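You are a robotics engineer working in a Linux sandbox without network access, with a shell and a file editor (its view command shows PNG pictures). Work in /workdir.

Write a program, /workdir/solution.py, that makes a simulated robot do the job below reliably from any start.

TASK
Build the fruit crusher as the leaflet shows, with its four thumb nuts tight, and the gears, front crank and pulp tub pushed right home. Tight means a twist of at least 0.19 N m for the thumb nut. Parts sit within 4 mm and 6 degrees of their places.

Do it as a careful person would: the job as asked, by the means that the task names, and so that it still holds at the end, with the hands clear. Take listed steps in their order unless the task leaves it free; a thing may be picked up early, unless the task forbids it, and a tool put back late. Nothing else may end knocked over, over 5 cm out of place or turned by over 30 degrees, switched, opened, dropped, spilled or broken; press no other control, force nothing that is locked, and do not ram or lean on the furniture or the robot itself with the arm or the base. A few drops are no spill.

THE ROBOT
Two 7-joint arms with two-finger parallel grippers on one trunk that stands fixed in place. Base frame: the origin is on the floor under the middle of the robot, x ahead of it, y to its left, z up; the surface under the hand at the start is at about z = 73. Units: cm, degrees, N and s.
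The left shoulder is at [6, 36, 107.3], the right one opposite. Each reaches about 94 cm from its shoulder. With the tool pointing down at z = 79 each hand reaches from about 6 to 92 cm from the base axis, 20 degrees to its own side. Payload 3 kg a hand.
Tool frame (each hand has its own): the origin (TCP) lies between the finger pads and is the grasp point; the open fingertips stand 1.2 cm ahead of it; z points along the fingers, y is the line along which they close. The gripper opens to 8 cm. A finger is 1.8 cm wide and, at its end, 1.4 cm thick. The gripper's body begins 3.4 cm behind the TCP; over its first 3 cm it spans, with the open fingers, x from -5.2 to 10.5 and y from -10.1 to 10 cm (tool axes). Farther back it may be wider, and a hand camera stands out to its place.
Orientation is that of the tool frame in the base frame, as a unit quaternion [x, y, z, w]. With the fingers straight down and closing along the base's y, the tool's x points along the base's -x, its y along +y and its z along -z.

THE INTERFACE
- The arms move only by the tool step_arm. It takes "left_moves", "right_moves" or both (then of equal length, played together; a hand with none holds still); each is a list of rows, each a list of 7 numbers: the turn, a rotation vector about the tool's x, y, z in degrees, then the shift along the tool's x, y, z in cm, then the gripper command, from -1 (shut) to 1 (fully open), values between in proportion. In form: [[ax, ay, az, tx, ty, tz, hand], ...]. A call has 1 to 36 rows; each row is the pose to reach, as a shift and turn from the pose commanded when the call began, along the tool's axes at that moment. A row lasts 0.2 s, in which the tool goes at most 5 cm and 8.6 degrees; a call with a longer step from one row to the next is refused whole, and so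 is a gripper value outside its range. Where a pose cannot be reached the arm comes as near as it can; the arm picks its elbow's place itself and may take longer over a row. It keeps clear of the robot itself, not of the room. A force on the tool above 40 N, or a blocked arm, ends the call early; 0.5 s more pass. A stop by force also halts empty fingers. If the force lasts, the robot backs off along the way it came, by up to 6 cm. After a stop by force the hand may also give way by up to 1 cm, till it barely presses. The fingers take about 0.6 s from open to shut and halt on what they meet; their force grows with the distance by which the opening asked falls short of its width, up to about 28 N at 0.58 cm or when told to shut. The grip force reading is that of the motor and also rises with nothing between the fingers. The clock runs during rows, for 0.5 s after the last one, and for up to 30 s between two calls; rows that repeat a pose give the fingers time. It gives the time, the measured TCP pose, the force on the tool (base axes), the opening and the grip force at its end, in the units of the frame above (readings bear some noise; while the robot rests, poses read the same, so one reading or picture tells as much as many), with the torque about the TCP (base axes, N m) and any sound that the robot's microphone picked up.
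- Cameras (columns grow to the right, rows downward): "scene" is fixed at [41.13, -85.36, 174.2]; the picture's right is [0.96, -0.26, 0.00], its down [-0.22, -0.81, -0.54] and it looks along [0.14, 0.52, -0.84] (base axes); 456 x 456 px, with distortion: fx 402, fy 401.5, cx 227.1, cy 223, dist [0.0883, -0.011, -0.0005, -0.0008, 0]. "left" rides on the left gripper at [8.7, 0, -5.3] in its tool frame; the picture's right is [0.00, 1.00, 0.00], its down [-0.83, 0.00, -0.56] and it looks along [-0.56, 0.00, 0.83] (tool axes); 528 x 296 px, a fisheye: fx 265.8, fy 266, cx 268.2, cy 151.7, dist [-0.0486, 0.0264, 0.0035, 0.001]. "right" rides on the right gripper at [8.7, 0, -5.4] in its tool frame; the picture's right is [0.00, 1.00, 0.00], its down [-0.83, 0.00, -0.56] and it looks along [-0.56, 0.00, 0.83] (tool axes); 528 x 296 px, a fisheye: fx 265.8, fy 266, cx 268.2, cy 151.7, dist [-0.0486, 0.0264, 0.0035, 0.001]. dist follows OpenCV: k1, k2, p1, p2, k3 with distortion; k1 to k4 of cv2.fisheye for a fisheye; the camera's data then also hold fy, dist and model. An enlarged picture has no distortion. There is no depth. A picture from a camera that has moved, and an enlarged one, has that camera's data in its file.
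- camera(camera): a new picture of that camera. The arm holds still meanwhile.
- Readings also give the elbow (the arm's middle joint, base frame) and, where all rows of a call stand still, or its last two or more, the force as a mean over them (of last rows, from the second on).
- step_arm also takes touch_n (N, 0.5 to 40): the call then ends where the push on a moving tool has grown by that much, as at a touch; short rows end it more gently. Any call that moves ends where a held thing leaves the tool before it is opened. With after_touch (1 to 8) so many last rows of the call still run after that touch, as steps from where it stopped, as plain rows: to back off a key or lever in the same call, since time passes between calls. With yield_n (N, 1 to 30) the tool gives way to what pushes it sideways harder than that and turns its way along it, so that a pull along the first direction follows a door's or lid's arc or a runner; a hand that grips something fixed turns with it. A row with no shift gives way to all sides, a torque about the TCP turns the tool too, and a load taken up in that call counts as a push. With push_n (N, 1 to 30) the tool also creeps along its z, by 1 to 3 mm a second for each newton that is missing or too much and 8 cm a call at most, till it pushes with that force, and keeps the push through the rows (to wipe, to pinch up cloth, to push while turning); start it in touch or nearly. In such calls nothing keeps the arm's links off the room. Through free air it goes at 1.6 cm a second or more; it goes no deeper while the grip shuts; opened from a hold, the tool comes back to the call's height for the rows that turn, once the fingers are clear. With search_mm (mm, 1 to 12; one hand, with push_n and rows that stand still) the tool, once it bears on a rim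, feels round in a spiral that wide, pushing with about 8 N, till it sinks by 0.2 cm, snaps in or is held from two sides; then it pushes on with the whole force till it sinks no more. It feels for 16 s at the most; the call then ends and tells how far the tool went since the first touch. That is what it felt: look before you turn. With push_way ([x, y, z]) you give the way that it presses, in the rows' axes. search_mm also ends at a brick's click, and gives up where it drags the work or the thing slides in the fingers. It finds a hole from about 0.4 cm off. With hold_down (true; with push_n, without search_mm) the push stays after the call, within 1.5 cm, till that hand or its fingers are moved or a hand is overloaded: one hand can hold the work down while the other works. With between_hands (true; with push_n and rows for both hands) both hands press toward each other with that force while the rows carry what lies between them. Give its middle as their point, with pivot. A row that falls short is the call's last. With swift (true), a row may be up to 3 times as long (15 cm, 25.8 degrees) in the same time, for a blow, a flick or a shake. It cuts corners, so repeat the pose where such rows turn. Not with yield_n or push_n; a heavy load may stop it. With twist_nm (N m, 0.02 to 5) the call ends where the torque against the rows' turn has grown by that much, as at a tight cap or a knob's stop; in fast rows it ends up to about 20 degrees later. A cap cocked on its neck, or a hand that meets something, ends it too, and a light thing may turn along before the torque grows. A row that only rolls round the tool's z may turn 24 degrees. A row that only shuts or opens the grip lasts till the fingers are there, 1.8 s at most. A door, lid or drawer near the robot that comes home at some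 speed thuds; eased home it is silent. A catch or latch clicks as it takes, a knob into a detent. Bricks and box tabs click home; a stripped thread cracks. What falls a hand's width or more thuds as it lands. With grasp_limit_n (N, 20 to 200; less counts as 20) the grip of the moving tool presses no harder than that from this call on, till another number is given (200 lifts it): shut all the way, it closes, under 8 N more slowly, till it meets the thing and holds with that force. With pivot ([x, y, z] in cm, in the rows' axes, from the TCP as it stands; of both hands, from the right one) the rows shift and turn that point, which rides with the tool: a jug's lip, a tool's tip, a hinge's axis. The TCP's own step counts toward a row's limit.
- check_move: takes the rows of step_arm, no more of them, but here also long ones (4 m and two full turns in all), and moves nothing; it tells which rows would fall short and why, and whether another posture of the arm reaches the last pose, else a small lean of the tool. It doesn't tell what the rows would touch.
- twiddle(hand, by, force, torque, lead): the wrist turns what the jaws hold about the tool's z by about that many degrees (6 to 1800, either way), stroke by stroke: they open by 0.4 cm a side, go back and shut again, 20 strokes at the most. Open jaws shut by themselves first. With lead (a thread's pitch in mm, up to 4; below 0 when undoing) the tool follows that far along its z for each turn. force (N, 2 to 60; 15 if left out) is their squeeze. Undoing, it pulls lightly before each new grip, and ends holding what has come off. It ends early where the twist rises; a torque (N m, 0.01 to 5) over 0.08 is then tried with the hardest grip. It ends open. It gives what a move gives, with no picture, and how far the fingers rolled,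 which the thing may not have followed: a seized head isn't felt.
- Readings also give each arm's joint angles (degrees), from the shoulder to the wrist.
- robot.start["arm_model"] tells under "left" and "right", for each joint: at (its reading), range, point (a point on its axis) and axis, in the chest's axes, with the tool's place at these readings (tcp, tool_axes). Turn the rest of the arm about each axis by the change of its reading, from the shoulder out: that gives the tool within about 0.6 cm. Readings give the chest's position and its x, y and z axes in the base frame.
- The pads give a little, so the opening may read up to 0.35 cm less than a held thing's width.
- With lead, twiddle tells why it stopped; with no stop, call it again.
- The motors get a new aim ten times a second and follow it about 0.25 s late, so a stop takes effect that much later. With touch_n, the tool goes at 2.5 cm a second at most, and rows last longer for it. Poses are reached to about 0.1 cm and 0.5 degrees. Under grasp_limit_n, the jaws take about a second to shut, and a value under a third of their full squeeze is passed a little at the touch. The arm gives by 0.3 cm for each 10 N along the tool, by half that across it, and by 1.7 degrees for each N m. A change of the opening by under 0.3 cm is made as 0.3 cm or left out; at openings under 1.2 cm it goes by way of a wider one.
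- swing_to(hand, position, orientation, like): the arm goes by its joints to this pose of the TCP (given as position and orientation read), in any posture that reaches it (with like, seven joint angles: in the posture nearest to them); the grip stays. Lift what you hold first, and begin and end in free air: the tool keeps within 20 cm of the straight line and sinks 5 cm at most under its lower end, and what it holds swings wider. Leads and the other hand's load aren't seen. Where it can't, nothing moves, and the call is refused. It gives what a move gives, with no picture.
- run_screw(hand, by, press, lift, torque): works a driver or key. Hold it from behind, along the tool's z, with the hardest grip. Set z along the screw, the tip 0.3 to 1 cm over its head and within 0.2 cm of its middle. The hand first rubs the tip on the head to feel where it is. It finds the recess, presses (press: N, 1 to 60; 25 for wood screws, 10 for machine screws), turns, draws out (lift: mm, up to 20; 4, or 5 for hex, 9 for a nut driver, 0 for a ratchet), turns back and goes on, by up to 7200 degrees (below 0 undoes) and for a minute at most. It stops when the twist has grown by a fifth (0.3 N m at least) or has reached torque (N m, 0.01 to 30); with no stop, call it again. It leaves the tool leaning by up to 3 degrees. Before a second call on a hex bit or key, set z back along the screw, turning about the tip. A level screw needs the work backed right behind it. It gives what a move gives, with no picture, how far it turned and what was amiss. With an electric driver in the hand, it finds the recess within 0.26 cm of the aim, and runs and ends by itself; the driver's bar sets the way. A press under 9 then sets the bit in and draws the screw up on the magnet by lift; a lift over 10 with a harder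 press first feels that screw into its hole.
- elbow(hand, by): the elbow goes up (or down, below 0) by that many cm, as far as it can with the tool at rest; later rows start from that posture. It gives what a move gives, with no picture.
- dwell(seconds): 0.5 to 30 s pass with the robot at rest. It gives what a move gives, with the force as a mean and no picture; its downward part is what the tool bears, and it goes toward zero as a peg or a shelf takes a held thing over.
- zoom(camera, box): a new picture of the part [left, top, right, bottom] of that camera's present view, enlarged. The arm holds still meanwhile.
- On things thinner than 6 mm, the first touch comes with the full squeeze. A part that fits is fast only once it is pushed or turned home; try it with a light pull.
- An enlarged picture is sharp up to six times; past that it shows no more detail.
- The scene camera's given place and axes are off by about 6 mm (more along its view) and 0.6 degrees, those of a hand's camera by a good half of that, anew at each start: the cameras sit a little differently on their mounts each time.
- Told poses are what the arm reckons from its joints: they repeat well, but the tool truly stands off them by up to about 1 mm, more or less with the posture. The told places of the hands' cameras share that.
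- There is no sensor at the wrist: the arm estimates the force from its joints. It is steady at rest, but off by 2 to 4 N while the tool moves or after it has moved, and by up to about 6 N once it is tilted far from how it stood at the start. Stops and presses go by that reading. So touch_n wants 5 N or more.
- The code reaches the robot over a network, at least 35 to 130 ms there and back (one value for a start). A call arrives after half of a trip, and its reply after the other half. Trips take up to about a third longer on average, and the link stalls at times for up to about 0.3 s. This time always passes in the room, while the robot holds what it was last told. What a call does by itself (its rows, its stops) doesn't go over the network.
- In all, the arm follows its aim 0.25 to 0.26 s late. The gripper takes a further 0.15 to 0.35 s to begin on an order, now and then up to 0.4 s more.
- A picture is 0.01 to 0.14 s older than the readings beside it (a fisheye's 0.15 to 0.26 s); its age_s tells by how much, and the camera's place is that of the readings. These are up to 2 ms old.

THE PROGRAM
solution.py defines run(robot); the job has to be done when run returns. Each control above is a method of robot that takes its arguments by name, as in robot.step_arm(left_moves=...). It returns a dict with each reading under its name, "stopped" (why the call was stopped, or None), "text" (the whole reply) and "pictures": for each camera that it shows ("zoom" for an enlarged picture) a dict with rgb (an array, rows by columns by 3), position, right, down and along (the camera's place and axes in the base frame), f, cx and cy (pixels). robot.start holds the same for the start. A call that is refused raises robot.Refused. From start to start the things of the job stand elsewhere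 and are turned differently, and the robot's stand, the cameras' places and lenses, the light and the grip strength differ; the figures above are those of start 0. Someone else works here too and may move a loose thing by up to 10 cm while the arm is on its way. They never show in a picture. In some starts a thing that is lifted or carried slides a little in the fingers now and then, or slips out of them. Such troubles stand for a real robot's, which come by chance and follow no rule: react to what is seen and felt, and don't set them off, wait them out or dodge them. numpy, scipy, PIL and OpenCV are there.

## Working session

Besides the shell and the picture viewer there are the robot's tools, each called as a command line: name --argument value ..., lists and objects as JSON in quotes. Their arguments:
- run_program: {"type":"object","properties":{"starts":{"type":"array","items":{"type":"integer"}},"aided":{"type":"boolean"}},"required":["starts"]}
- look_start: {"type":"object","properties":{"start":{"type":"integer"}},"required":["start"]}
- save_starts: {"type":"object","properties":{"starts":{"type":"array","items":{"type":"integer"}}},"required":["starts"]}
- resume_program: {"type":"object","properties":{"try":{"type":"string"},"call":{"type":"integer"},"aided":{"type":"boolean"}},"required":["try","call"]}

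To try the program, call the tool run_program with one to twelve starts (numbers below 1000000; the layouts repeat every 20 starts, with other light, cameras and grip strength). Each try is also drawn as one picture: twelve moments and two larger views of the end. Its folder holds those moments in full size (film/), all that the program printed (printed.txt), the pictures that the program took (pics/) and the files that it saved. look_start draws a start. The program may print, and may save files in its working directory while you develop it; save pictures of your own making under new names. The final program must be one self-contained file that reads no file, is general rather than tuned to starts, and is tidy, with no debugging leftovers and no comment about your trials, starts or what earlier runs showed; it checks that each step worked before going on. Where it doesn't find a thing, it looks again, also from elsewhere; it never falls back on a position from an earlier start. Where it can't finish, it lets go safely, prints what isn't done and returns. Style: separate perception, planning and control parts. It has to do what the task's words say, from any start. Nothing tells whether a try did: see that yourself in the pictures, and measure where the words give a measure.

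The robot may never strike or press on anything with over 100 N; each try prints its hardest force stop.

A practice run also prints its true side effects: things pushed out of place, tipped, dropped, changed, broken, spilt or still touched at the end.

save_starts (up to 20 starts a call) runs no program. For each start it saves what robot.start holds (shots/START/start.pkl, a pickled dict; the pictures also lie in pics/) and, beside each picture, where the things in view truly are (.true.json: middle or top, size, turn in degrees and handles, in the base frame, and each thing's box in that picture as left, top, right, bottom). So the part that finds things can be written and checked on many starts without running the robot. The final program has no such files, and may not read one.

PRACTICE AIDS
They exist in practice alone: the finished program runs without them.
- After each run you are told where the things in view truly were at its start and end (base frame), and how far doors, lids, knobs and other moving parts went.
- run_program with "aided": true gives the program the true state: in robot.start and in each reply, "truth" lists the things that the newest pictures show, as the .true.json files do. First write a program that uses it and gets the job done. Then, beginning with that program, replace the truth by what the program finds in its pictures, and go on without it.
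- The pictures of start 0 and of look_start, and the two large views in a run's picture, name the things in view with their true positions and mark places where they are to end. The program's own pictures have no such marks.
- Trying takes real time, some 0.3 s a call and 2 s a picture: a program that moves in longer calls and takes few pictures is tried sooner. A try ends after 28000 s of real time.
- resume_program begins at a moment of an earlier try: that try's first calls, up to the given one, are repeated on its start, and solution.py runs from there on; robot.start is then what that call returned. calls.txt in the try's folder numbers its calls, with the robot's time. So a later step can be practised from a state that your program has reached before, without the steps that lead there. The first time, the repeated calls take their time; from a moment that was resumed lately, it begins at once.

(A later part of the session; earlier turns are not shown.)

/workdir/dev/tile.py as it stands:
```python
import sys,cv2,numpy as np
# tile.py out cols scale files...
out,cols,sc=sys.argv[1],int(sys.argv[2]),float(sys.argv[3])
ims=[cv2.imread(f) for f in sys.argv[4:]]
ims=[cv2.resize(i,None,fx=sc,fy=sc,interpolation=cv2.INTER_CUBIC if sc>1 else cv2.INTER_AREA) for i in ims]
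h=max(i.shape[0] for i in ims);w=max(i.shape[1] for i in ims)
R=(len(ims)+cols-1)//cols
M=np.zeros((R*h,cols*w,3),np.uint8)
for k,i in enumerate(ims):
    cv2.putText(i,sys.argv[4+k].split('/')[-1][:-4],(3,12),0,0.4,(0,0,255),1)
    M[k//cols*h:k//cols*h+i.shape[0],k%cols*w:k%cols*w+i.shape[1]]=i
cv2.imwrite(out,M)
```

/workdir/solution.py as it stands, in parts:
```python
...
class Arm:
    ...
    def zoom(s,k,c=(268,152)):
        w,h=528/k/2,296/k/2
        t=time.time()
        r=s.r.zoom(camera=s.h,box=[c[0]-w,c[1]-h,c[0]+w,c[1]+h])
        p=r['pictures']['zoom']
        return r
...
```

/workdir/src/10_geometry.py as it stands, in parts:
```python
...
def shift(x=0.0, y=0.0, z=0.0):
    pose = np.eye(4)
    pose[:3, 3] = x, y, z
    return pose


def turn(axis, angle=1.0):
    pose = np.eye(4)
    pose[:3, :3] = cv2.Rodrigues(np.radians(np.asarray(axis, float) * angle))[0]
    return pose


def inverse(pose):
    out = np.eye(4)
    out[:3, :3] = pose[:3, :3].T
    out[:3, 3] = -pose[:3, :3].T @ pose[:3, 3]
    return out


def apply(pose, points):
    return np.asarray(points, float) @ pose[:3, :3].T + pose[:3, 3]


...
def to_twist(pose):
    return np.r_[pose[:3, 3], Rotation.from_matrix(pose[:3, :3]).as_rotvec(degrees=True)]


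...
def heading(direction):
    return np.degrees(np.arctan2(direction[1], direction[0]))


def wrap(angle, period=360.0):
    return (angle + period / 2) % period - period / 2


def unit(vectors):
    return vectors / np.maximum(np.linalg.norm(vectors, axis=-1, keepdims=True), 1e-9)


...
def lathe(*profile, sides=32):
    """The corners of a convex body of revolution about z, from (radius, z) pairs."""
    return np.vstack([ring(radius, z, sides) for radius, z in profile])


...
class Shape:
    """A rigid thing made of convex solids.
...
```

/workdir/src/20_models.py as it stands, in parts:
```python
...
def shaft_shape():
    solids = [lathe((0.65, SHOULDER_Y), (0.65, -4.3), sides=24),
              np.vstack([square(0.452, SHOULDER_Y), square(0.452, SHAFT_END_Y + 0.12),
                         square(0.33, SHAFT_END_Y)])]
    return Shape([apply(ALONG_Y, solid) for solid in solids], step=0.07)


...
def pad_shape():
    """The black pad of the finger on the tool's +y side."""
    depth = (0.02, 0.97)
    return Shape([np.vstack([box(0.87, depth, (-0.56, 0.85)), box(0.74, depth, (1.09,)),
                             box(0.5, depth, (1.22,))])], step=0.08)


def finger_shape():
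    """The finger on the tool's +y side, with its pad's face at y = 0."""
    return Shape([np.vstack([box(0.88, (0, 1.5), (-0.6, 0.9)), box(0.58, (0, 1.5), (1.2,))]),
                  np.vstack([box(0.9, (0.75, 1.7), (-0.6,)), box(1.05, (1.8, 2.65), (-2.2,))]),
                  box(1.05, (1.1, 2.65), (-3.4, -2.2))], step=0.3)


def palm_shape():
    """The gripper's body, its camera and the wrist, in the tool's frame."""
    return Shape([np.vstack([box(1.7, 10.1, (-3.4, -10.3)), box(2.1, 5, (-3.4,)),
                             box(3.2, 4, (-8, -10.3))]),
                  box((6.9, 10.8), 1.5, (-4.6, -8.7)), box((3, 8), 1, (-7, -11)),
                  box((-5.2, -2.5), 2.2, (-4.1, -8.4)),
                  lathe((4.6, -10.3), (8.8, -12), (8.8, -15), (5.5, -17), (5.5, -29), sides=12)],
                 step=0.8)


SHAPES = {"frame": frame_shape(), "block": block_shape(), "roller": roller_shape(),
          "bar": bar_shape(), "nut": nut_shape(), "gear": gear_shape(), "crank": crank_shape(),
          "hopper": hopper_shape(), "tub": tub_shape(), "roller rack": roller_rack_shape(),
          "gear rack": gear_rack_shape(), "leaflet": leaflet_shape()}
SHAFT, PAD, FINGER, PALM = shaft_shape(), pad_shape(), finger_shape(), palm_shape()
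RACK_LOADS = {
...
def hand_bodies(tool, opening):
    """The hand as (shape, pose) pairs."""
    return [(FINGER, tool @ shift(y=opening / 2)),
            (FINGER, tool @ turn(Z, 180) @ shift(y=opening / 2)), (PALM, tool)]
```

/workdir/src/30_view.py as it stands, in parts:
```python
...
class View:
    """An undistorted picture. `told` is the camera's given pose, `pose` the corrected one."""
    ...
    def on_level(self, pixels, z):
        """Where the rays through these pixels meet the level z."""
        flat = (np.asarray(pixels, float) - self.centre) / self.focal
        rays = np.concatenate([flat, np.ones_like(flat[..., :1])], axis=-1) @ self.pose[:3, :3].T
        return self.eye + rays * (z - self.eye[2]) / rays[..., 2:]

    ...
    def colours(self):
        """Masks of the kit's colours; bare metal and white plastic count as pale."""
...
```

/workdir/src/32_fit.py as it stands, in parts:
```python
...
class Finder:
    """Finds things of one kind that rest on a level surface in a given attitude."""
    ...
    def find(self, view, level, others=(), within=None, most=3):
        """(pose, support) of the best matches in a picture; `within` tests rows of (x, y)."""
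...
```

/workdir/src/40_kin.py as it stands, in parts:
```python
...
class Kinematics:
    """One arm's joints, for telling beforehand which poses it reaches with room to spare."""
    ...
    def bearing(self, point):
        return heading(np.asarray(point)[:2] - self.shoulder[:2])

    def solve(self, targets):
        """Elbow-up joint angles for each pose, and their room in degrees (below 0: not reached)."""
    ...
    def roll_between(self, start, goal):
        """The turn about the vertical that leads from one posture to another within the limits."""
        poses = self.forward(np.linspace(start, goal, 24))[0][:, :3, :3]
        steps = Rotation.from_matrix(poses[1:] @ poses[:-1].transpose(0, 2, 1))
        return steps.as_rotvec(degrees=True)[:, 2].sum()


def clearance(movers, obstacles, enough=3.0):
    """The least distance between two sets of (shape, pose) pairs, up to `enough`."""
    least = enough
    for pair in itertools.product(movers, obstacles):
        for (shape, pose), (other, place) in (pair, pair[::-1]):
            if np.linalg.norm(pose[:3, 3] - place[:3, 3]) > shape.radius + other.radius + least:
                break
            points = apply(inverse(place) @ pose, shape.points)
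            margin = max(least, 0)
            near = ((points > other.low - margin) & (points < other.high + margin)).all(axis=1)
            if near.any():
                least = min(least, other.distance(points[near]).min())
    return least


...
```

View /workdir/view/a.png

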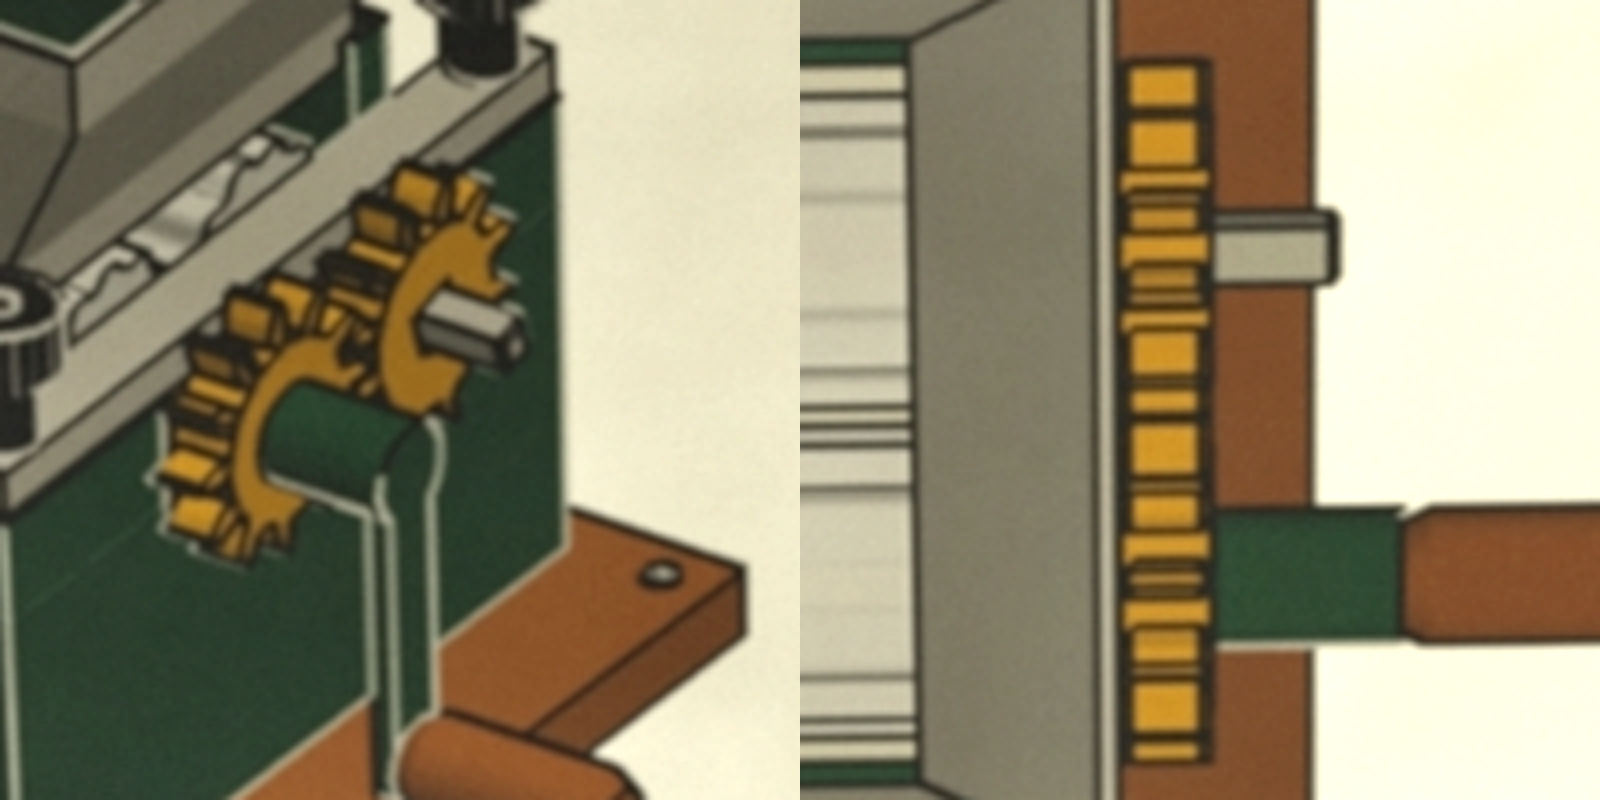

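```bash
cd /workdir
python3 - <<'EOF'
import re
s=open('/workdir/src/40_kin.py').read()
i=s.index('def clearance(')
s=s[:i]+'''def bounds(shape, pose):
    corners = apply(pose, shape.corners)
    return corners.min(axis=0), corners.max(axis=0)


class Obstacles:
    """The table and what stands on it, as (shape, pose) pairs."""

    def __init__(self, level, bodies):
        self.level = level
        self.bodies = [(shape, pose, *bounds(shape, pose), apply(pose, shape.points))
                       for shape, pose in bodies]

    def clearance(self, movers, enough=3.0, table=True):
        """The least distance of the moving bodies from the obstacles, up to `enough`."""
        least = enough
        for shape, pose in movers:
            low, high = bounds(shape, pose)
            if table:
                least = min(least, low[2] - self.level)
            own = apply(pose, shape.points)
            for other, place, other_low, other_high, points in self.bodies:
                margin = max(least, 0)
                start = np.maximum(low, other_low) - margin
                end = np.minimum(high, other_high) + margin
                if (start > end).any():
                    continue
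                for solid, at, probes in ((other, place, own), (shape, pose, points)):
                    probes = probes[((probes > start) & (probes < end)).all(axis=1)]
                    if len(probes):
                        least = min(least, solid.distance(apply(inverse(at), probes)).min())
        return least


def blend(start, goal, fractions, roll=None):
    """Poses between two; with `roll`, going about the vertical the way that is nearest to it."""
    quaternion = Rotation.from_matrix(goal[:3, :3] @ start[:3, :3].T).as_quat()
    yaw = wrap(2 * np.degrees(np.arctan2(quaternion[2], quaternion[3])))
    if roll is not None:
        yaw = roll + wrap(yaw - roll)
    lean = to_twist(inverse(turn(Z, yaw) @ start) @ goal)[3:]
    poses = []
    for fraction in fractions:
        pose = turn(Z, yaw * fraction) @ start @ turn(lean, fraction)
        pose[:3, 3] = start[:3, 3] + fraction * (goal[:3, 3] - start[:3, 3])
        poses.append(pose)
    return poses


def route(kinematics, start, goal, movers, obstacles, margin=2.5):
    """Poses that lead up, round the shoulder and down, no higher than the obstacles demand.

    `movers` gives the hand's bodies, with its load, at a tool pose.
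    """
    roll = kinematics.roll_between(*kinematics.solve([start, goal])[0])
    distance, angle = gap(start, goal)
    fractions = np.linspace(0, 1, 2 + int(max(distance / 2.5, max(angle, abs(roll)) / 12)))
    across = blend(start, goal, fractions, roll)
    first, last = ((pose[:2, 3] - kinematics.shoulder[:2]) @ [1, 1j] for pose in (start, goal))
    for pose, spot in zip(across, first * (last / first) ** fractions):
        pose[:2, 3] = kinematics.shoulder[:2] + [spot.real, spot.imag]

    def raised(pose):
        return shift(z=max(0, height - pose[2, 3])) @ pose

    height = min(start[2, 3], goal[2, 3])
    for pose in across:
        while obstacles.clearance(movers(raised(pose)), margin) < margin:
            height = max(height, pose[2, 3]) + 1
    return [raised(pose) for pose in across] + [goal]
'''
open('/workdir/src/40_kin.py','w').write(s)
EOF
cat > src/50_control.py <<'EOF'


# ======================================================================================
# Control
# ======================================================================================

class Setback(Exception):
    """A step went wrong in a way that another attempt may mend."""


class Arm:
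    """One arm with its gripper and camera."""

    ROW_CM, ROW_DEGREES, ROWS_PER_CALL = 4.8, 8.2, 20

    def __init__(self, robot, side):
        self.robot, self.side = robot, side
        start = robot.start
        chest = shift(*start["chest position"])
        chest[:3, :3] = Rotation.from_matrix(np.array(start["chest axes"]).T).as_matrix()
        self.kinematics = Kinematics(start["arm_model"][side], chest)
        self.read(start)
        self.lens = {key: start["pictures"][side][key] for key in ("f", "cx", "cy")}
        self.mount = inverse(self.tool) @ View(start["pictures"][side]).told
        self.correction = np.eye(4)
        self.jaws = min(8.0, self.opening)

    def read(self, reply):
        self.tool = shift(*reply[f"{self.side}_position"])
        self.tool[:3, :3] = Rotation.from_quat(reply[f"{self.side}_orientation"]).as_matrix()
        self.force = np.array(reply[f"{self.side}_force"], float)
        self.opening = float(reply[f"{self.side}_gripper_width"])
        self.joints = np.array(reply[f"{self.side}_joint angles"], float)
        self.stopped = reply["stopped"]
        return reply

    def play(self, poses, **options):
        """Runs one row for each pose."""
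        rows = [[*np.roll(to_twist(inverse(self.tool) @ pose), 3).tolist(), self.jaws / 4 - 1]
                for pose in poses]
        return self.read(self.robot.step_arm(**{f"{self.side}_moves": rows}, **options))

    def paced(self, waypoints, pace):
        """One pose a row along the waypoints, easing in and out; `pace` 1 is full speed."""
        points = [self.tool, *waypoints]
        legs = [max(np.divide(gap(a, b), (self.ROW_CM, self.ROW_DEGREES))) + 1e-6
                for a, b in zip(points, points[1:])]
        ends = np.cumsum(legs)
        count = int(np.ceil(ends[-1] / pace + 1.5))
        steps = np.minimum(1, 0.4 * np.minimum(np.arange(count) + 1, count - np.arange(count)))
        poses = []
        for reached in np.cumsum(steps) / steps.sum() * ends[-1]:
            leg = min(np.searchsorted(ends, reached), len(legs) - 1)
            poses += blend(points[leg], points[leg + 1], [1 - (ends[leg] - reached) / legs[leg]])
        return poses

    def follow(self, waypoints, pace=1.0):
        """Moves through free air."""
        poses = self.paced(waypoints, pace) + [waypoints[-1]]
        for part in np.array_split(poses, -(-len(poses) // self.ROWS_PER_CALL)):
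            self.play(part)
            distance, angle = gap(self.tool, part[-1])
            if self.stopped or distance > 0.5 or angle > 2:
                raise Setback(f"the {self.side} arm fell short: {self.stopped}")

    def set_jaws(self, opening):
        self.jaws = float(np.clip(opening, 0, 8))
        self.play([self.tool])

    def raise_elbow(self):
        self.read(self.robot.elbow(hand=self.side, by=30))

    def picture(self, point, radius):
        """An enlarged view of a ball about the point."""
        local = apply(inverse(self.tool @ self.mount), point)
        off_axis = np.arctan2(np.linalg.norm(local[:2]), local[2])
        column, row = unit(local[:2]) * off_axis * self.lens["f"] + [self.lens["cx"], self.lens["cy"]]
        half = np.clip(np.arctan2(radius, np.linalg.norm(local)) * self.lens["f"], 44, 205)
        column, row = np.clip(column, half + 1, 527 - half), np.clip(row, 9, 287)
        area = [float(v) for v in (column - half, row - 8, column + half, row + 8)]
        view = View(self.robot.zoom(camera=self.side, box=area)["pictures"]["zoom"])
        view.tool = self.tool
        view.pose = self.tool @ self.correction @ inverse(self.tool) @ view.told
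        view.screens = hand_bodies(self.tool, self.opening)
        keep_view(self, view)  #D
        return view
EOF
cat > dev/build.sh <<'EOF'
#!/bin/bash
# build.sh final            -> tidy solution.py
# build.sh [extra files]    -> dev build with hooks
cd /workdir
if [ "$1" = final ]; then cat src/*.py | grep -v '#D$' > solution.py
else cat src/*.py dev/hooks.py "$@" > solution.py; fi
python3 -m py_compile solution.py && wc -l solution.py
EOF
cat > dev/hooks.py <<'EOF'


# ---------------------------------------------------------------- dev hooks
import time as _time, pickle as _pickle, os as _os
np.set_printoptions(suppress=True, linewidth=200, precision=2)
_CALLS = [0]
_T0 = _time.time()
def note(*a):
    with open('log.txt', 'a') as f: print(f'[{_CALLS[0]} {_time.time()-_T0:.0f}s]', *[np.round(x, 3) if isinstance(x, (float, np.floating)) else x for x in a], file=f)
def keep_view(arm, view):
    view.call = _CALLS[0]
    with open('views.pkl', 'ab') as f:
        _pickle.dump(dict(call=_CALLS[0], side=arm.side, tool=arm.tool, opening=arm.opening, correction=arm.correction, truth=_TRUTH[0]), f)
_TRUTH = [None]
class Logged:
    def __init__(s, robot): s._r = robot; s.start = robot.start; s.Refused = robot.Refused
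    def __getattr__(s, name):
        if name.startswith('_'): raise AttributeError(name)
        def call(**kw):
            try: r = getattr(s._r, name)(**kw)
            except s.Refused as e:
                note('  REFUSED', name, e); raise
            _CALLS[0] += 1
            if r.get('truth') is not None: _TRUTH[0] = r['truth']
            h = kw.get('hand') or kw.get('camera') or ('left' if 'left_moves' in kw else 'right')
            o = {k: v for k, v in kw.items() if not k.endswith('_moves') and k not in ('hand', 'box', 'camera')}
            if name == 'zoom' or h + '_position' not in r: note('  .', name, h[0], r['text'][:300] if name == 'check_move' else '')
            else:
                rows = kw.get(h + '_moves', [])
                note('  .', name, h[0], len(rows), np.array(rows[-1]) if rows else '', o or '', 'p', np.array(r[h + '_position']), 'F', np.array(r[h + '_force']).round(1), 'M', np.array(r[h + '_moment']),
                     'w', r[h + '_gripper_width'], 'j', np.array(r[h + '_joint angles']).round().astype(int), r['stopped'] or '')
                extra = [l for l in r['text'].split('\n') if l.strip() and not l.startswith(('left_', 'right_', 'chest', 'time', 'truth'))]
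                if extra: note('    T', ' | '.join(extra)[:500])
            return r
        return call
EOF
cat > dev/x_survey.py <<'EOF'

def looking_at(arm, target, distance, yaw, pitch):
    lens = apply(arm.mount, [0, 0, distance])
    return shift(*target) @ turn(Z, yaw) @ turn(Y, pitch) @ POINTING_DOWN @ shift(*-lens)
def go(arm, goal, obst):
    arm.follow(route(arm.kinematics, arm.tool, goal, lambda t: hand_bodies(t, arm.opening), obst))
    j, room = arm.kinematics.solve([goal]); note('pred', j[0].round(), room)
    if abs(arm.joints[2]) > 25: arm.raise_elbow()
def look(arm, obst, target, distance, radius, options):
    poses = [looking_at(arm, target, distance, y, p) for y, p in options]
    room = arm.kinematics.solve(poses)[1]
    for pose, r in zip(poses, room):
        if r > 5 and obst.clearance(hand_bodies(pose, 8)) > 2.9:
            try: go(arm, pose, obst)
            except Setback as e: print(e, pose[:3,3], arm.tool[:3,3], arm.joints)
            return arm.picture(target, radius)
def run(robot):
    robot = Logged(robot)
    L, R = Arm(robot, 'left'), Arm(robot, 'right')
    obst = Obstacles(73, [])
    park = {L: shift(30, 62, 112) @ turn(Z,30)@ POINTING_DOWN, R: shift(30, -62, 112) @ turn(Z,-30)@ POINTING_DOWN}
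    go(L, park[L], obst)
    v = look(R, obst, [58, -15, 73], 50, 50, [(0, 20)])
    n, lab, st, cen = cv2.connectedComponentsWithStats(v.colours['green'].astype(np.uint8))
    c = v.on_level(cen[1 + np.argmax(st[1:, 4])], 81)
    v = look(R, obst, c, 38, 21, [(0, 30), (0, 20), (0, 10)])
    F = Finder('frame').find(v, 73)
    frame, s = max(F, key=lambda f: f[1])
    if frame[0, 0] < 0: frame = frame @ turn(Z, 180)
    print('frame', frame[:3, 3], heading(frame[:3, 0]).round(1), round(s, 2))
    np.save('frame.npy', frame)
    obst = Obstacles(73, [(SHAPES['frame'], frame), (Shape([box((18, 40), (-50, 5), (0, 28))], step=2), frame)])
    for arm, yaws, stations in ((R, (-70, 0, 90, 180), [(16, -6), (26, -24), (14, -38), (-8, -36), (-10, -8)]), (L, (50, 0, -90, -180), [(16, 20), (14, 46), (-8, 46), (-8, 20)])):
        for w in (6.5, 2.0):
            arm.set_jaws(w); arm.play([arm.tool]); arm.picture(apply(arm.tool, [0, 0, .3]), w / 2 + 1.8)
        arm.set_jaws(8)
        for yaw in yaws:
            if look(arm, obst, apply(frame, [0, 0, 10]), 30, 15, [(yaw, 5), (yaw, 20), (yaw, 34)]) is None: print(arm.side, 'no view', yaw)
        for x, y in stations:
            t = apply(frame, [x, y, 0]); b = arm.kinematics.bearing(t)
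            if look(arm, obst, t, 46, 25, [(b, 30), (b, 20), (b, 10), (b, 0)]) is None: print(arm.side, 'no station', x, y)
        if arm is R: look(arm, obst, apply(frame, [27, -24, 13]), 40, 22, [(0, -15), (0, 0)])
        go(arm, park[arm], obst)
EOF
dev/build.sh dev/x_survey.py
```

```text
997 solution.py
```

run_program --starts '[17]' --aided true

```text
start 17: the program crashed; ended at 8 s after 5 calls; force stops 0; side effects: none; picture: runs/009_start17/film.png
truly, at the start (base frame, cm): bearing block middle [65.4, 14.9, 74.3], turned 103.0 degrees; bearing block middle [76.0, 13.7, 74.3], turned -37.0 degrees; bearing block middle [61.7, -14.3, 74.3], turned -71.0 degrees; bearing block middle [69.5, 26.8, 74.3], turned -63.0 degrees; fluted roller middle [76.5, -47.6, 76.6], turned 13.0 degrees; gear middle [62.4, -51.9, 77.1], turned -7.0 degrees; keeper bar middle [79.8, -29.5, 73.5], turned -90.0 degrees; fluted roller middle [84.6, -45.7, 76.6], turned -167.0 degrees; gear middle [61.8, -57.3, 77.1], turned -7.0 degrees; keeper bar middle [55.5, -12.0, 73.5], turned 10.0 degrees; crank middle [62.4, -38.3, 74.1], turned -37.0 degrees; hopper middle [90.2, 21.8, 76.9], turned -61.0 degrees; pulp tub middle [71.0, 3.2, 75.5], turned -103.0 degrees; thumb nut middle [59.7, 22.6, 74.6], turned -92.0 degrees; thumb nut middle [55.2, 17.3, 74.6], turned -89.0 degrees; thumb nut middle [68.3, 21.1, 74.6], turned -120.0 degrees
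truly, at the end (base frame, cm): bearing block middle [65.4, 14.9, 74.3], turned 103.0 degrees; bearing block middle [76.0, 13.7, 74.3], turned -37.0 degrees; bearing block middle [61.7, -14.3, 74.3], turned -71.0 degrees; bearing block middle [69.5, 26.8, 74.3], turned -63.0 degrees; fluted roller middle [76.5, -47.6, 76.6], turned 13.0 degrees; gear middle [62.4, -51.9, 77.1], turned -7.0 degrees; keeper bar middle [79.8, -29.5, 73.5], turned -90.0 degrees; fluted roller middle [84.6, -45.7, 76.6], turned -167.0 degrees; gear middle [61.8, -57.3, 77.1], turned -7.0 degrees; keeper bar middle [55.5, -12.0, 73.5], turned 10.0 degrees; crank middle [62.4, -38.3, 74.1], turned -37.0 degrees; hopper middle [90.2, 21.8, 76.9], turned -61.0 degrees; pulp tub middle [71.0, 3.2, 75.5], turned -103.0 degrees; thumb nut middle [59.7, 22.6, 74.6], turned -92.0 degrees; thumb nut middle [55.2, 17.3, 74.6], turned -89.0 degrees; thumb nut middle [68.3, 21.1, 74.6], turned -120.0 degrees
Traceback (most recent call last):
  File "solution.py", line 982, in run
    frame, s = max(F, key=lambda f: f[1])
               ~~~^^^^^^^^^^^^^^^^^^^^^^^
ValueError: max() iterable argument is empty
```

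```bash
cd /workdir && ls runs/009_start17 runs/009_start17/pics; cat runs/009_start17/log.txt; python3 dev/tile.py view/a.png 2 1 runs/009_start17/pics/*zoom.png; cat runs/009_start17/pics/*zoom.json | head -c 1500
```

```text
runs/009_start17:
calls.txt
film
film.png
log.txt
pics
printed.txt
solution.py
views.pkl

runs/009_start17/pics:
000_left.json
000_left.png
000_right.json
000_right.png
000_scene.json
000_scene.png
004_zoom.json
004_zoom.png
006_zoom.json
006_zoom.png
[1 1s]   . step_arm l 13 [ -0.    -0.   -30.    23.62  40.86  -0.31   1.  ]  p [ 29.97  62.01 111.97] F [-0.7 -1.1  1.1] M [ 0.25 -0.06 -0.05] w 7.99 j [-20 -40 -22 146 -15  73  -4] 
[1 1s]     T left joints allow a turn about the tool's z of: [250.0, -190.0]
[1 2s] pred [-47. -37.  -0. 146.   0.  71. -17.] [62.08]
[2 2s]   . step_arm r 7 [-0.02 20.11  0.11  3.26 13.62 -9.61  1.  ]  p [ 52.23 -14.93 113.55] F [-0.1  0.3  0.6] M [-0.03 -0.34 -0.16] w 7.99 j [ 12   3  10 103   7  92  21] 
[2 2s]     T right joints allow a turn about the tool's z of: [90.0, -230.0]
[2 2s] pred [ 21.   3.   0. 103.   7.  93.  21.] [68.31]
[3 4s]   . zoom r 
[4 5s]   . step_arm r 7 [  0.02  -9.81  -0.23 -17.86  -0.31  -1.5    1.  ]  p [ 69.5  -15.3  108.79] F [-0.2  0.1 -0.6] M [ 0.03 -0.04 -0.1 ] w 7.99 j [12 29  8 74 -1 87 18] 
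[4 5s]     T right joints allow a turn about the tool's z of: [100.0, -240.0]
[4 5s] pred [17. 28.  0. 74.  3. 87. 17.] [39.25]
[5 6s]   . zoom r 
{"position": [45.73, -14.95, 121.43], "right": [0.0041, 1.0, 0.0002], "down": [0.9687, -0.0041, 0.2483], "along": [0.2483, -0.0008, -0.9687], "f": 263.5, "cx": 263.4, "cy": 265.1, "age_s": 0.199}{"position": [61.81, -15.35, 115.57], "right": [-0.006, 1.0, -0.0038], "down": [0.9136, 0.0069, 0.4066], "along": [0.4067, -0.001, -0.9136], "f": 470.9, "cx": 263.2, "cy": 260.4, "age_s": 0.213}
```

View /workdir/view/a.png

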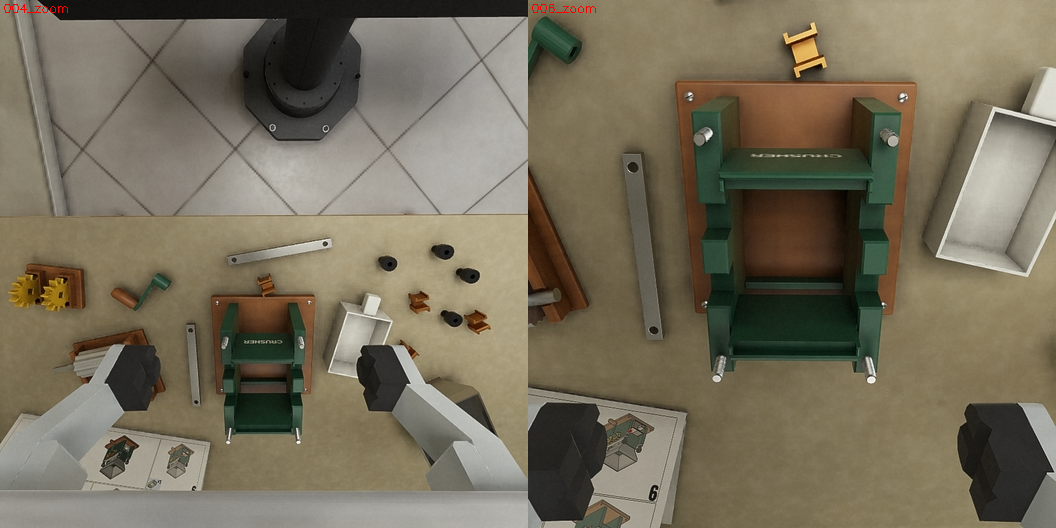

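```bash
cd /workdir && python3 - <<'EOF'
s=open('src/20_models.py').read()
a=s.index('def palm_shape'); b=s.index('SHAPES = {')
s=s[:a]+'''def palm_shape():
    return Shape([np.vstack([box(1.7, 10.1, (-3.4, -10.3)), box(2.1, 5, (-3.4,)),
                             box(3.2, 4, (-8, -10.3))])], step=0.8)


def wrist_shape():
    """The wrist, and the camera and plug that stand out from it, in the tool's frame."""
    return Shape([box((6.9, 10.8), 1.5, (-4.6, -8.7)), box((3, 8), 1, (-7, -11)),
                  box((-5.2, -2.5), 2.2, (-4.1, -8.4)),
                  lathe((4.6, -10.3), (8.8, -12), (8.8, -15), (5.5, -17), (5.5, -29), sides=12)],
                 step=0.8)


'''+s[b:]
s=s.replace("SHAFT, PAD, FINGER, PALM = shaft_shape(), pad_shape(), finger_shape(), palm_shape()","SHAFT, PAD = shaft_shape(), pad_shape()\nFINGER, PALM, WRIST = finger_shape(), palm_shape(), wrist_shape()")
s=s.replace("(PALM, tool)]","(PALM, tool), (WRIST, tool)]")
open('src/20_models.py','w').write(s)
s=open('src/50_control.py').read()
s=s.replace("hand_bodies(self.tool, self.opening)\n","hand_bodies(self.tool, self.opening)[:3]\n")
open('src/50_control.py','w').write(s)
s=open('dev/hooks.py').read()
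s=s.replace("('left_', 'right_', 'chest', 'time', 'truth')","('left_', 'right_', 'chest', 'time', 'truth', 'left joints', 'right joints')")
open('dev/hooks.py','w').write(s)
EOF
dev/build.sh dev/x_survey.py
```

```text
1001 solution.py
```

run_program --starts '[37,38]' --aided true

```text
start 37: the program ran to its end; ended at 82 s after 55 calls; force stops 0; side effects: none; picture: runs/010_start37/film.png
truly, at the start (base frame, cm): bearing block middle [65.4, 14.9, 74.3], turned 103.0 degrees; bearing block middle [76.0, 13.7, 74.3], turned -37.0 degrees; bearing block middle [61.7, -14.3, 74.3], turned -71.0 degrees; bearing block middle [69.5, 26.8, 74.3], turned -63.0 degrees; fluted roller middle [76.5, -47.6, 76.6], turned 13.0 degrees; gear middle [62.4, -51.9, 77.1], turned -7.0 degrees; keeper bar middle [79.8, -29.5, 73.5], turned -90.0 degrees; fluted roller middle [84.6, -45.7, 76.6], turned -167.0 degrees; gear middle [61.8, -57.3, 77.1], turned -7.0 degrees; keeper bar middle [55.5, -12.0, 73.5], turned 10.0 degrees; crank middle [62.4, -38.3, 74.1], turned -37.0 degrees; hopper middle [90.2, 21.8, 76.9], turned -61.0 degrees; pulp tub middle [71.0, 3.2, 75.5], turned -103.0 degrees; thumb nut middle [59.7, 22.6, 74.6], turned -92.0 degrees; thumb nut middle [55.2, 17.3, 74.6], turned -89.0 degrees; thumb nut middle [68.3, 21.1, 74.6], turned -120.0 degrees
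truly, at the end (base frame, cm): bearing block middle [65.4, 14.9, 74.3], turned 103.0 degrees; bearing block middle [76.0, 13.7, 74.3], turned -37.0 degrees; bearing block middle [61.7, -14.3, 74.3], turned -71.0 degrees; bearing block middle [69.5, 26.8, 74.3], turned -63.0 degrees; fluted roller middle [76.5, -47.6, 76.6], turned 13.0 degrees; gear middle [62.4, -51.9, 77.1], turned -7.0 degrees; keeper bar middle [79.8, -29.5, 73.5], turned -90.0 degrees; fluted roller middle [84.6, -45.7, 76.6], turned -167.0 degrees; gear middle [61.8, -57.3, 77.1], turned -7.0 degrees; keeper bar middle [55.5, -12.0, 73.5], turned 10.0 degrees; crank middle [62.4, -38.3, 74.1], turned -37.0 degrees; hopper middle [90.2, 21.8, 76.9], turned -61.0 degrees; pulp tub middle [71.0, 3.2, 75.5], turned -103.0 degrees; thumb nut middle [59.7, 22.6, 74.6], turned -92.0 degrees; thumb nut middle [55.2, 17.3, 74.6], turned -89.0 degrees; thumb nut middle [68.3, 21.1, 74.6], turned -120.0 degrees
frame [ 74.31 -15.15  73.17] 0.1 0.66
left no view 50
left no view 0
left no view -90
the left arm fell short: None [ 74.07  10.84 105.75] [ 72.56  -5.64 104.49] [ 36.9  62.5   3.1  25.9 -24.5  93.6 -86. ]
the left arm fell short: None [ 76.92  31.56 108.19] [ 72.8   -4.5  104.48] [ 36.2  62.2   3.   26.1 -24.3  94.6 -83.7]

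start 38: the program ran to its end; ended at 95 s after 67 calls; force stops 0; side effects: none; picture: runs/010_start38/film.png
truly, at the start (base frame, cm): bearing block middle [28.3, 25.8, 74.3], turned 114.0 degrees; bearing block middle [23.3, 20.0, 74.3], turned -57.0 degrees; bearing block middle [41.3, 20.3, 74.3], turned -174.0 degrees; bearing block middle [60.1, -13.1, 74.3], turned -67.0 degrees; fluted roller middle [45.0, -51.4, 76.6], turned -18.0 degrees; gear middle [25.7, -59.2, 77.1], turned 1.0 degrees; keeper bar middle [24.3, -22.6, 73.5], turned 5.0 degrees; fluted roller middle [52.9, -54.0, 76.6], turned 162.0 degrees; gear middle [25.8, -64.6, 77.1], turned 1.0 degrees; keeper bar middle [29.8, -26.3, 73.5], turned -1.0 degrees; crank middle [31.4, -46.4, 74.1], turned -13.0 degrees; hopper middle [54.5, 18.8, 76.9], turned -13.0 degrees; pulp tub middle [48.9, -3.0, 75.5], turned -72.0 degrees; thumb nut middle [34.4, 13.0, 74.6], turned -64.0 degrees; thumb nut middle [25.8, 9.5, 74.6], turned -88.0 degrees; thumb nut middle [32.7, -9.2, 74.6], turned -85.0 degrees
truly, at the end (base frame, cm): bearing block middle [28.3, 25.8, 74.3], turned 114.0 degrees; bearing block middle [41.3, 20.3, 74.3], turned -174.0 degrees; bearing block middle [60.1, -13.1, 74.3], turned -67.0 degrees; fluted roller middle [45.0, -51.4, 76.6], turned -18.0 degrees; gear middle [25.7, -59.2, 77.1], turned 1.0 degrees; keeper bar middle [24.3, -22.6, 73.5], turned 5.0 degrees; fluted roller middle [52.9, -54.0, 76.6], turned 162.0 degrees; gear middle [25.8, -64.6, 77.1], turned 1.0 degrees; keeper bar middle [29.8, -26.3, 73.5], turned -1.0 degrees; crank middle [31.4, -46.4, 74.1], turned -13.0 degrees; hopper middle [54.5, 18.8, 76.9], turned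 -13.0 degrees; pulp tub middle [48.9, -3.0, 75.5], turned -72.0 degrees; thumb nut middle [34.4, 13.0, 74.6], turned -64.0 degrees; thumb nut middle [25.8, 9.5, 74.6], turned -88.0 degrees; thumb nut middle [32.7, -9.2, 74.6], turned -85.0 degrees; thumb nut middle [35.1, 4.1, 74.6], turned 166.0 degrees
frame [ 44.82 -24.76  72.84] 0.1 0.68
```

```bash
cd /workdir && grep -v zoom runs/010_start37/log.txt | cut -c1-230 | tail -32; python3 dev/tile.py view/a.png 6 0.5 runs/010_start38/pics/*zoom.png
```

```text
[25 27s]   . step_arm r 7 [  0.22  -0.46  12.32  -6.93 -15.95  -0.12   1.  ]  p [ 83.3  -38.63 105.88] F [2.4 0.4 0.3] M [-0.16  0.21  0.  ] w 7.98 j [ 2 50 -8 45  6 85 -2] 
[25 27s] pred [-2. 51. -0. 43. -0. 86. -0.] [7.99]
[27 29s]   . step_arm r 6 [  0.15   0.33  10.02  11.29 -11.4   -0.16   1.  ]  p [ 71.68 -49.68 106.08] F [0.7 0.6 1.1] M [-0.08  0.09 -0.06] w 7.98 j [  2  23 -16  90   7  68  -4] 
[27 29s] pred [-12.  22.  -0.  90.  -0.  68.  -0.] [54.82]
[29 31s]   . step_arm r 7 [-0.59 30.    2.22  3.31 -2.63 -4.05  1.  ]  p [ 67.87 -51.5  110.14] F [1.4 0.9 1. ] M [-0.14  0.17 -0.08] w 7.98 j [ -7  46 -15  44   9 121  -4] 
[29 31s] pred [-14.  45.  -0.  44.  -0. 121.  -0.] [8.6]
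[31 33s]   . step_arm r 9 [ 13.12   0.08 -23.29   7.84  27.27   4.44   1.  ]  p [ 65.85 -22.83 110.09] F [ 0.1  1.  -0.6] M [-0.16  0.11 -0.28] w 7.98 j [ 16  36  -6  61   2 114  -2] 
[31 33s] pred [ 12.  35.  -0.  61.  -0. 114.  -0.] [25.9]
[33 35s]   . step_arm r 9 [ -1.63 -45.15  12.94  -9.97 -19.21  -5.11   1.  ]  p [ 80.9  -39.22 109.51] F [0.4 1.6 1.7] M [-0.24  0.12  0.04] w 7.98 j [  6  28 -10  80   7  57  -6] 
[33 35s] pred [-2. 28.  0. 80.  1. 57. -3.] [45.11]
[35 38s]   . step_arm r 15 [  4.06  14.69  29.94  48.54 -22.66 -15.68   1.  ]  p [ 29.9  -61.74 111.88] F [2.5 0.9 0.3] M [ 0.07  0.11 -0.13] w 7.98 j [-18 -42 -24 146 -16  73  -2] 
[35 38s] pred [-47. -37.   0. 146.   0.  71. -17.] [62.07]
[36 39s]   . step_arm l 1 [0.   0.   0.   0.   0.   0.   0.62]  p [ 30.    62.01 112.02] F [ 0.4  0.2 -1.4] M [ 0.13 -0.08 -0.09] w 6.5 j [-22 -40 -21 146 -14  72  -5] 
[37 39s]   . step_arm l 1 [0.   0.   0.   0.   0.   0.   0.62]  p [ 30.    62.01 112.02] F [ 0.7  0.2 -1.4] M [ 0.13 -0.07 -0.09] w 6.5 j [-22 -40 -21 146 -14  72  -5] 
[39 41s]   . step_arm l 1 [ 0.   0.   0.   0.   0.   0.  -0.5]  p [ 30.    62.01 112.02] F [ 0.4  0.2 -1.5] M [ 0.12 -0.1  -0.09] w 2.0 j [-22 -40 -21 146 -14  72  -5] 
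[40 41s]   . step_arm l 1 [ 0.   0.   0.   0.   0.   0.  -0.5]  p [ 30.    62.01 112.02] F [ 0.5  0.4 -1.5] M [ 0.11 -0.07 -0.08] w 2.0 j [-22 -40 -21 146 -14  72  -5] 
[42 43s]   . step_arm l 1 [0. 0. 0. 0. 0. 0. 1.]  p [ 30.    62.01 112.02] F [ 0.5  0.  -1.6] M [ 0.15 -0.08 -0.09] w 8.0 j [-22 -40 -21 146 -14  72  -5] 
[43 45s]   . step_arm l 15 [-18.28  12.16 112.85 -15.11 -37.83   4.52   1.  ]  p [ 61.98  36.86 107.49] F [-1.2 -2.2 -1.3] M [ 0.18  0.04 -0.09] w 8.0 j [ 12   4  -7 113 -19  68 -72] 
[44 47s]   . step_arm l 14 [-42.54  11.87  86.43 -51.02   2.79 -13.15   1.  ]  p [ 70.36 -15.16 103.77] F [-1.2  1.3 -3.2] M [-0.2  -0.01 -0.18] w 8.0 j [  34   42   11   71  -41   48 -117] 
[44 47s] pred [  42.   41.   -0.   72.  -31.   45. -120.] [36.61]
[46 50s]   . step_arm l 12 [ 36.72 -14.88 -80.06   3.16 -14.54   0.83   1.  ]  p [ 72.56  -5.64 104.49] F [-0.8 -1.4 -2.9] M [ 0.16 -0.17  0.07] w 8.0 j [ 37  62   3  26 -24  94 -86] 
[46 50s]     T left hand out of reach, approached as far as the arm can: row 9 (row 9: the arm is stretched; short by 1.2 cm and 8.0 degrees)
[48 51s]   . step_arm l 18 [  32.65   -7.32 -115.33   32.46  -16.78    9.01    1.  ]  p [ 72.8   -4.5  104.48] F [ 0.5 -0.7 -2.2] M [0.27 0.12 0.1 ] w 8.0 j [ 36  62   3  26 -24  95 -84] 
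[48 51s]     T left hand out of reach, approached as far as the arm can: row 2 (row 2: the arm is stretched; short by 1.9 cm and 6.0 degrees)
[50 54s]   . step_arm l 17 [  50.19    5.05 -103.66   27.92  -22.12    5.29    1.  ]  p [ 67.44  30.72 109.89] F [-1.2 -1.7 -1. ] M [ 0.27 -0.13 -0.1 ] w 8.0 j [ 11  37 -10  59   5 114  -3] 
[50 54s] pred [  5.  37.  -0.  58.   0. 115.   0.] [23.31]
[52 56s]   . step_arm l 8 [-10.    -9.93  20.4    3.08 -23.95   2.15   1.  ]  p [ 61.77   7.14 109.67] F [ 0.8 -1.7 -2.2] M [ 0.33  0.23 -0.06] w 8.0 j [28 28 -1 72  0 99  0] 
[52 56s] pred [27. 29. -0. 72.  0. 99.  0.] [36.99]
[54 59s]   . step_arm l 17 [ 10.26 -17.89 -56.78  51.03  34.07  16.12   1.  ]  p [ 29.84  61.89 112.04] F [ 1.7 -1.1 -2.2] M [ 0.34  0.33 -0.07] w 8.0 j [-12 -43 -29 145 -20  75   2] 
[54 59s] pred [-47. -37.   0. 146.  -0.  71. -17.] [62.1]
[55 59s]   . elbow l 0  {'by': 30} p [ 29.87  61.92 112.09] F [ 0.5 -1.7 -2.3] M [ 0.3   0.26 -0.19] w 8.0 j [-27 -39 -17 146 -11  72  -7] 
[55 59s]     T left hand out of reach, approached as far as the arm can: row 1
```

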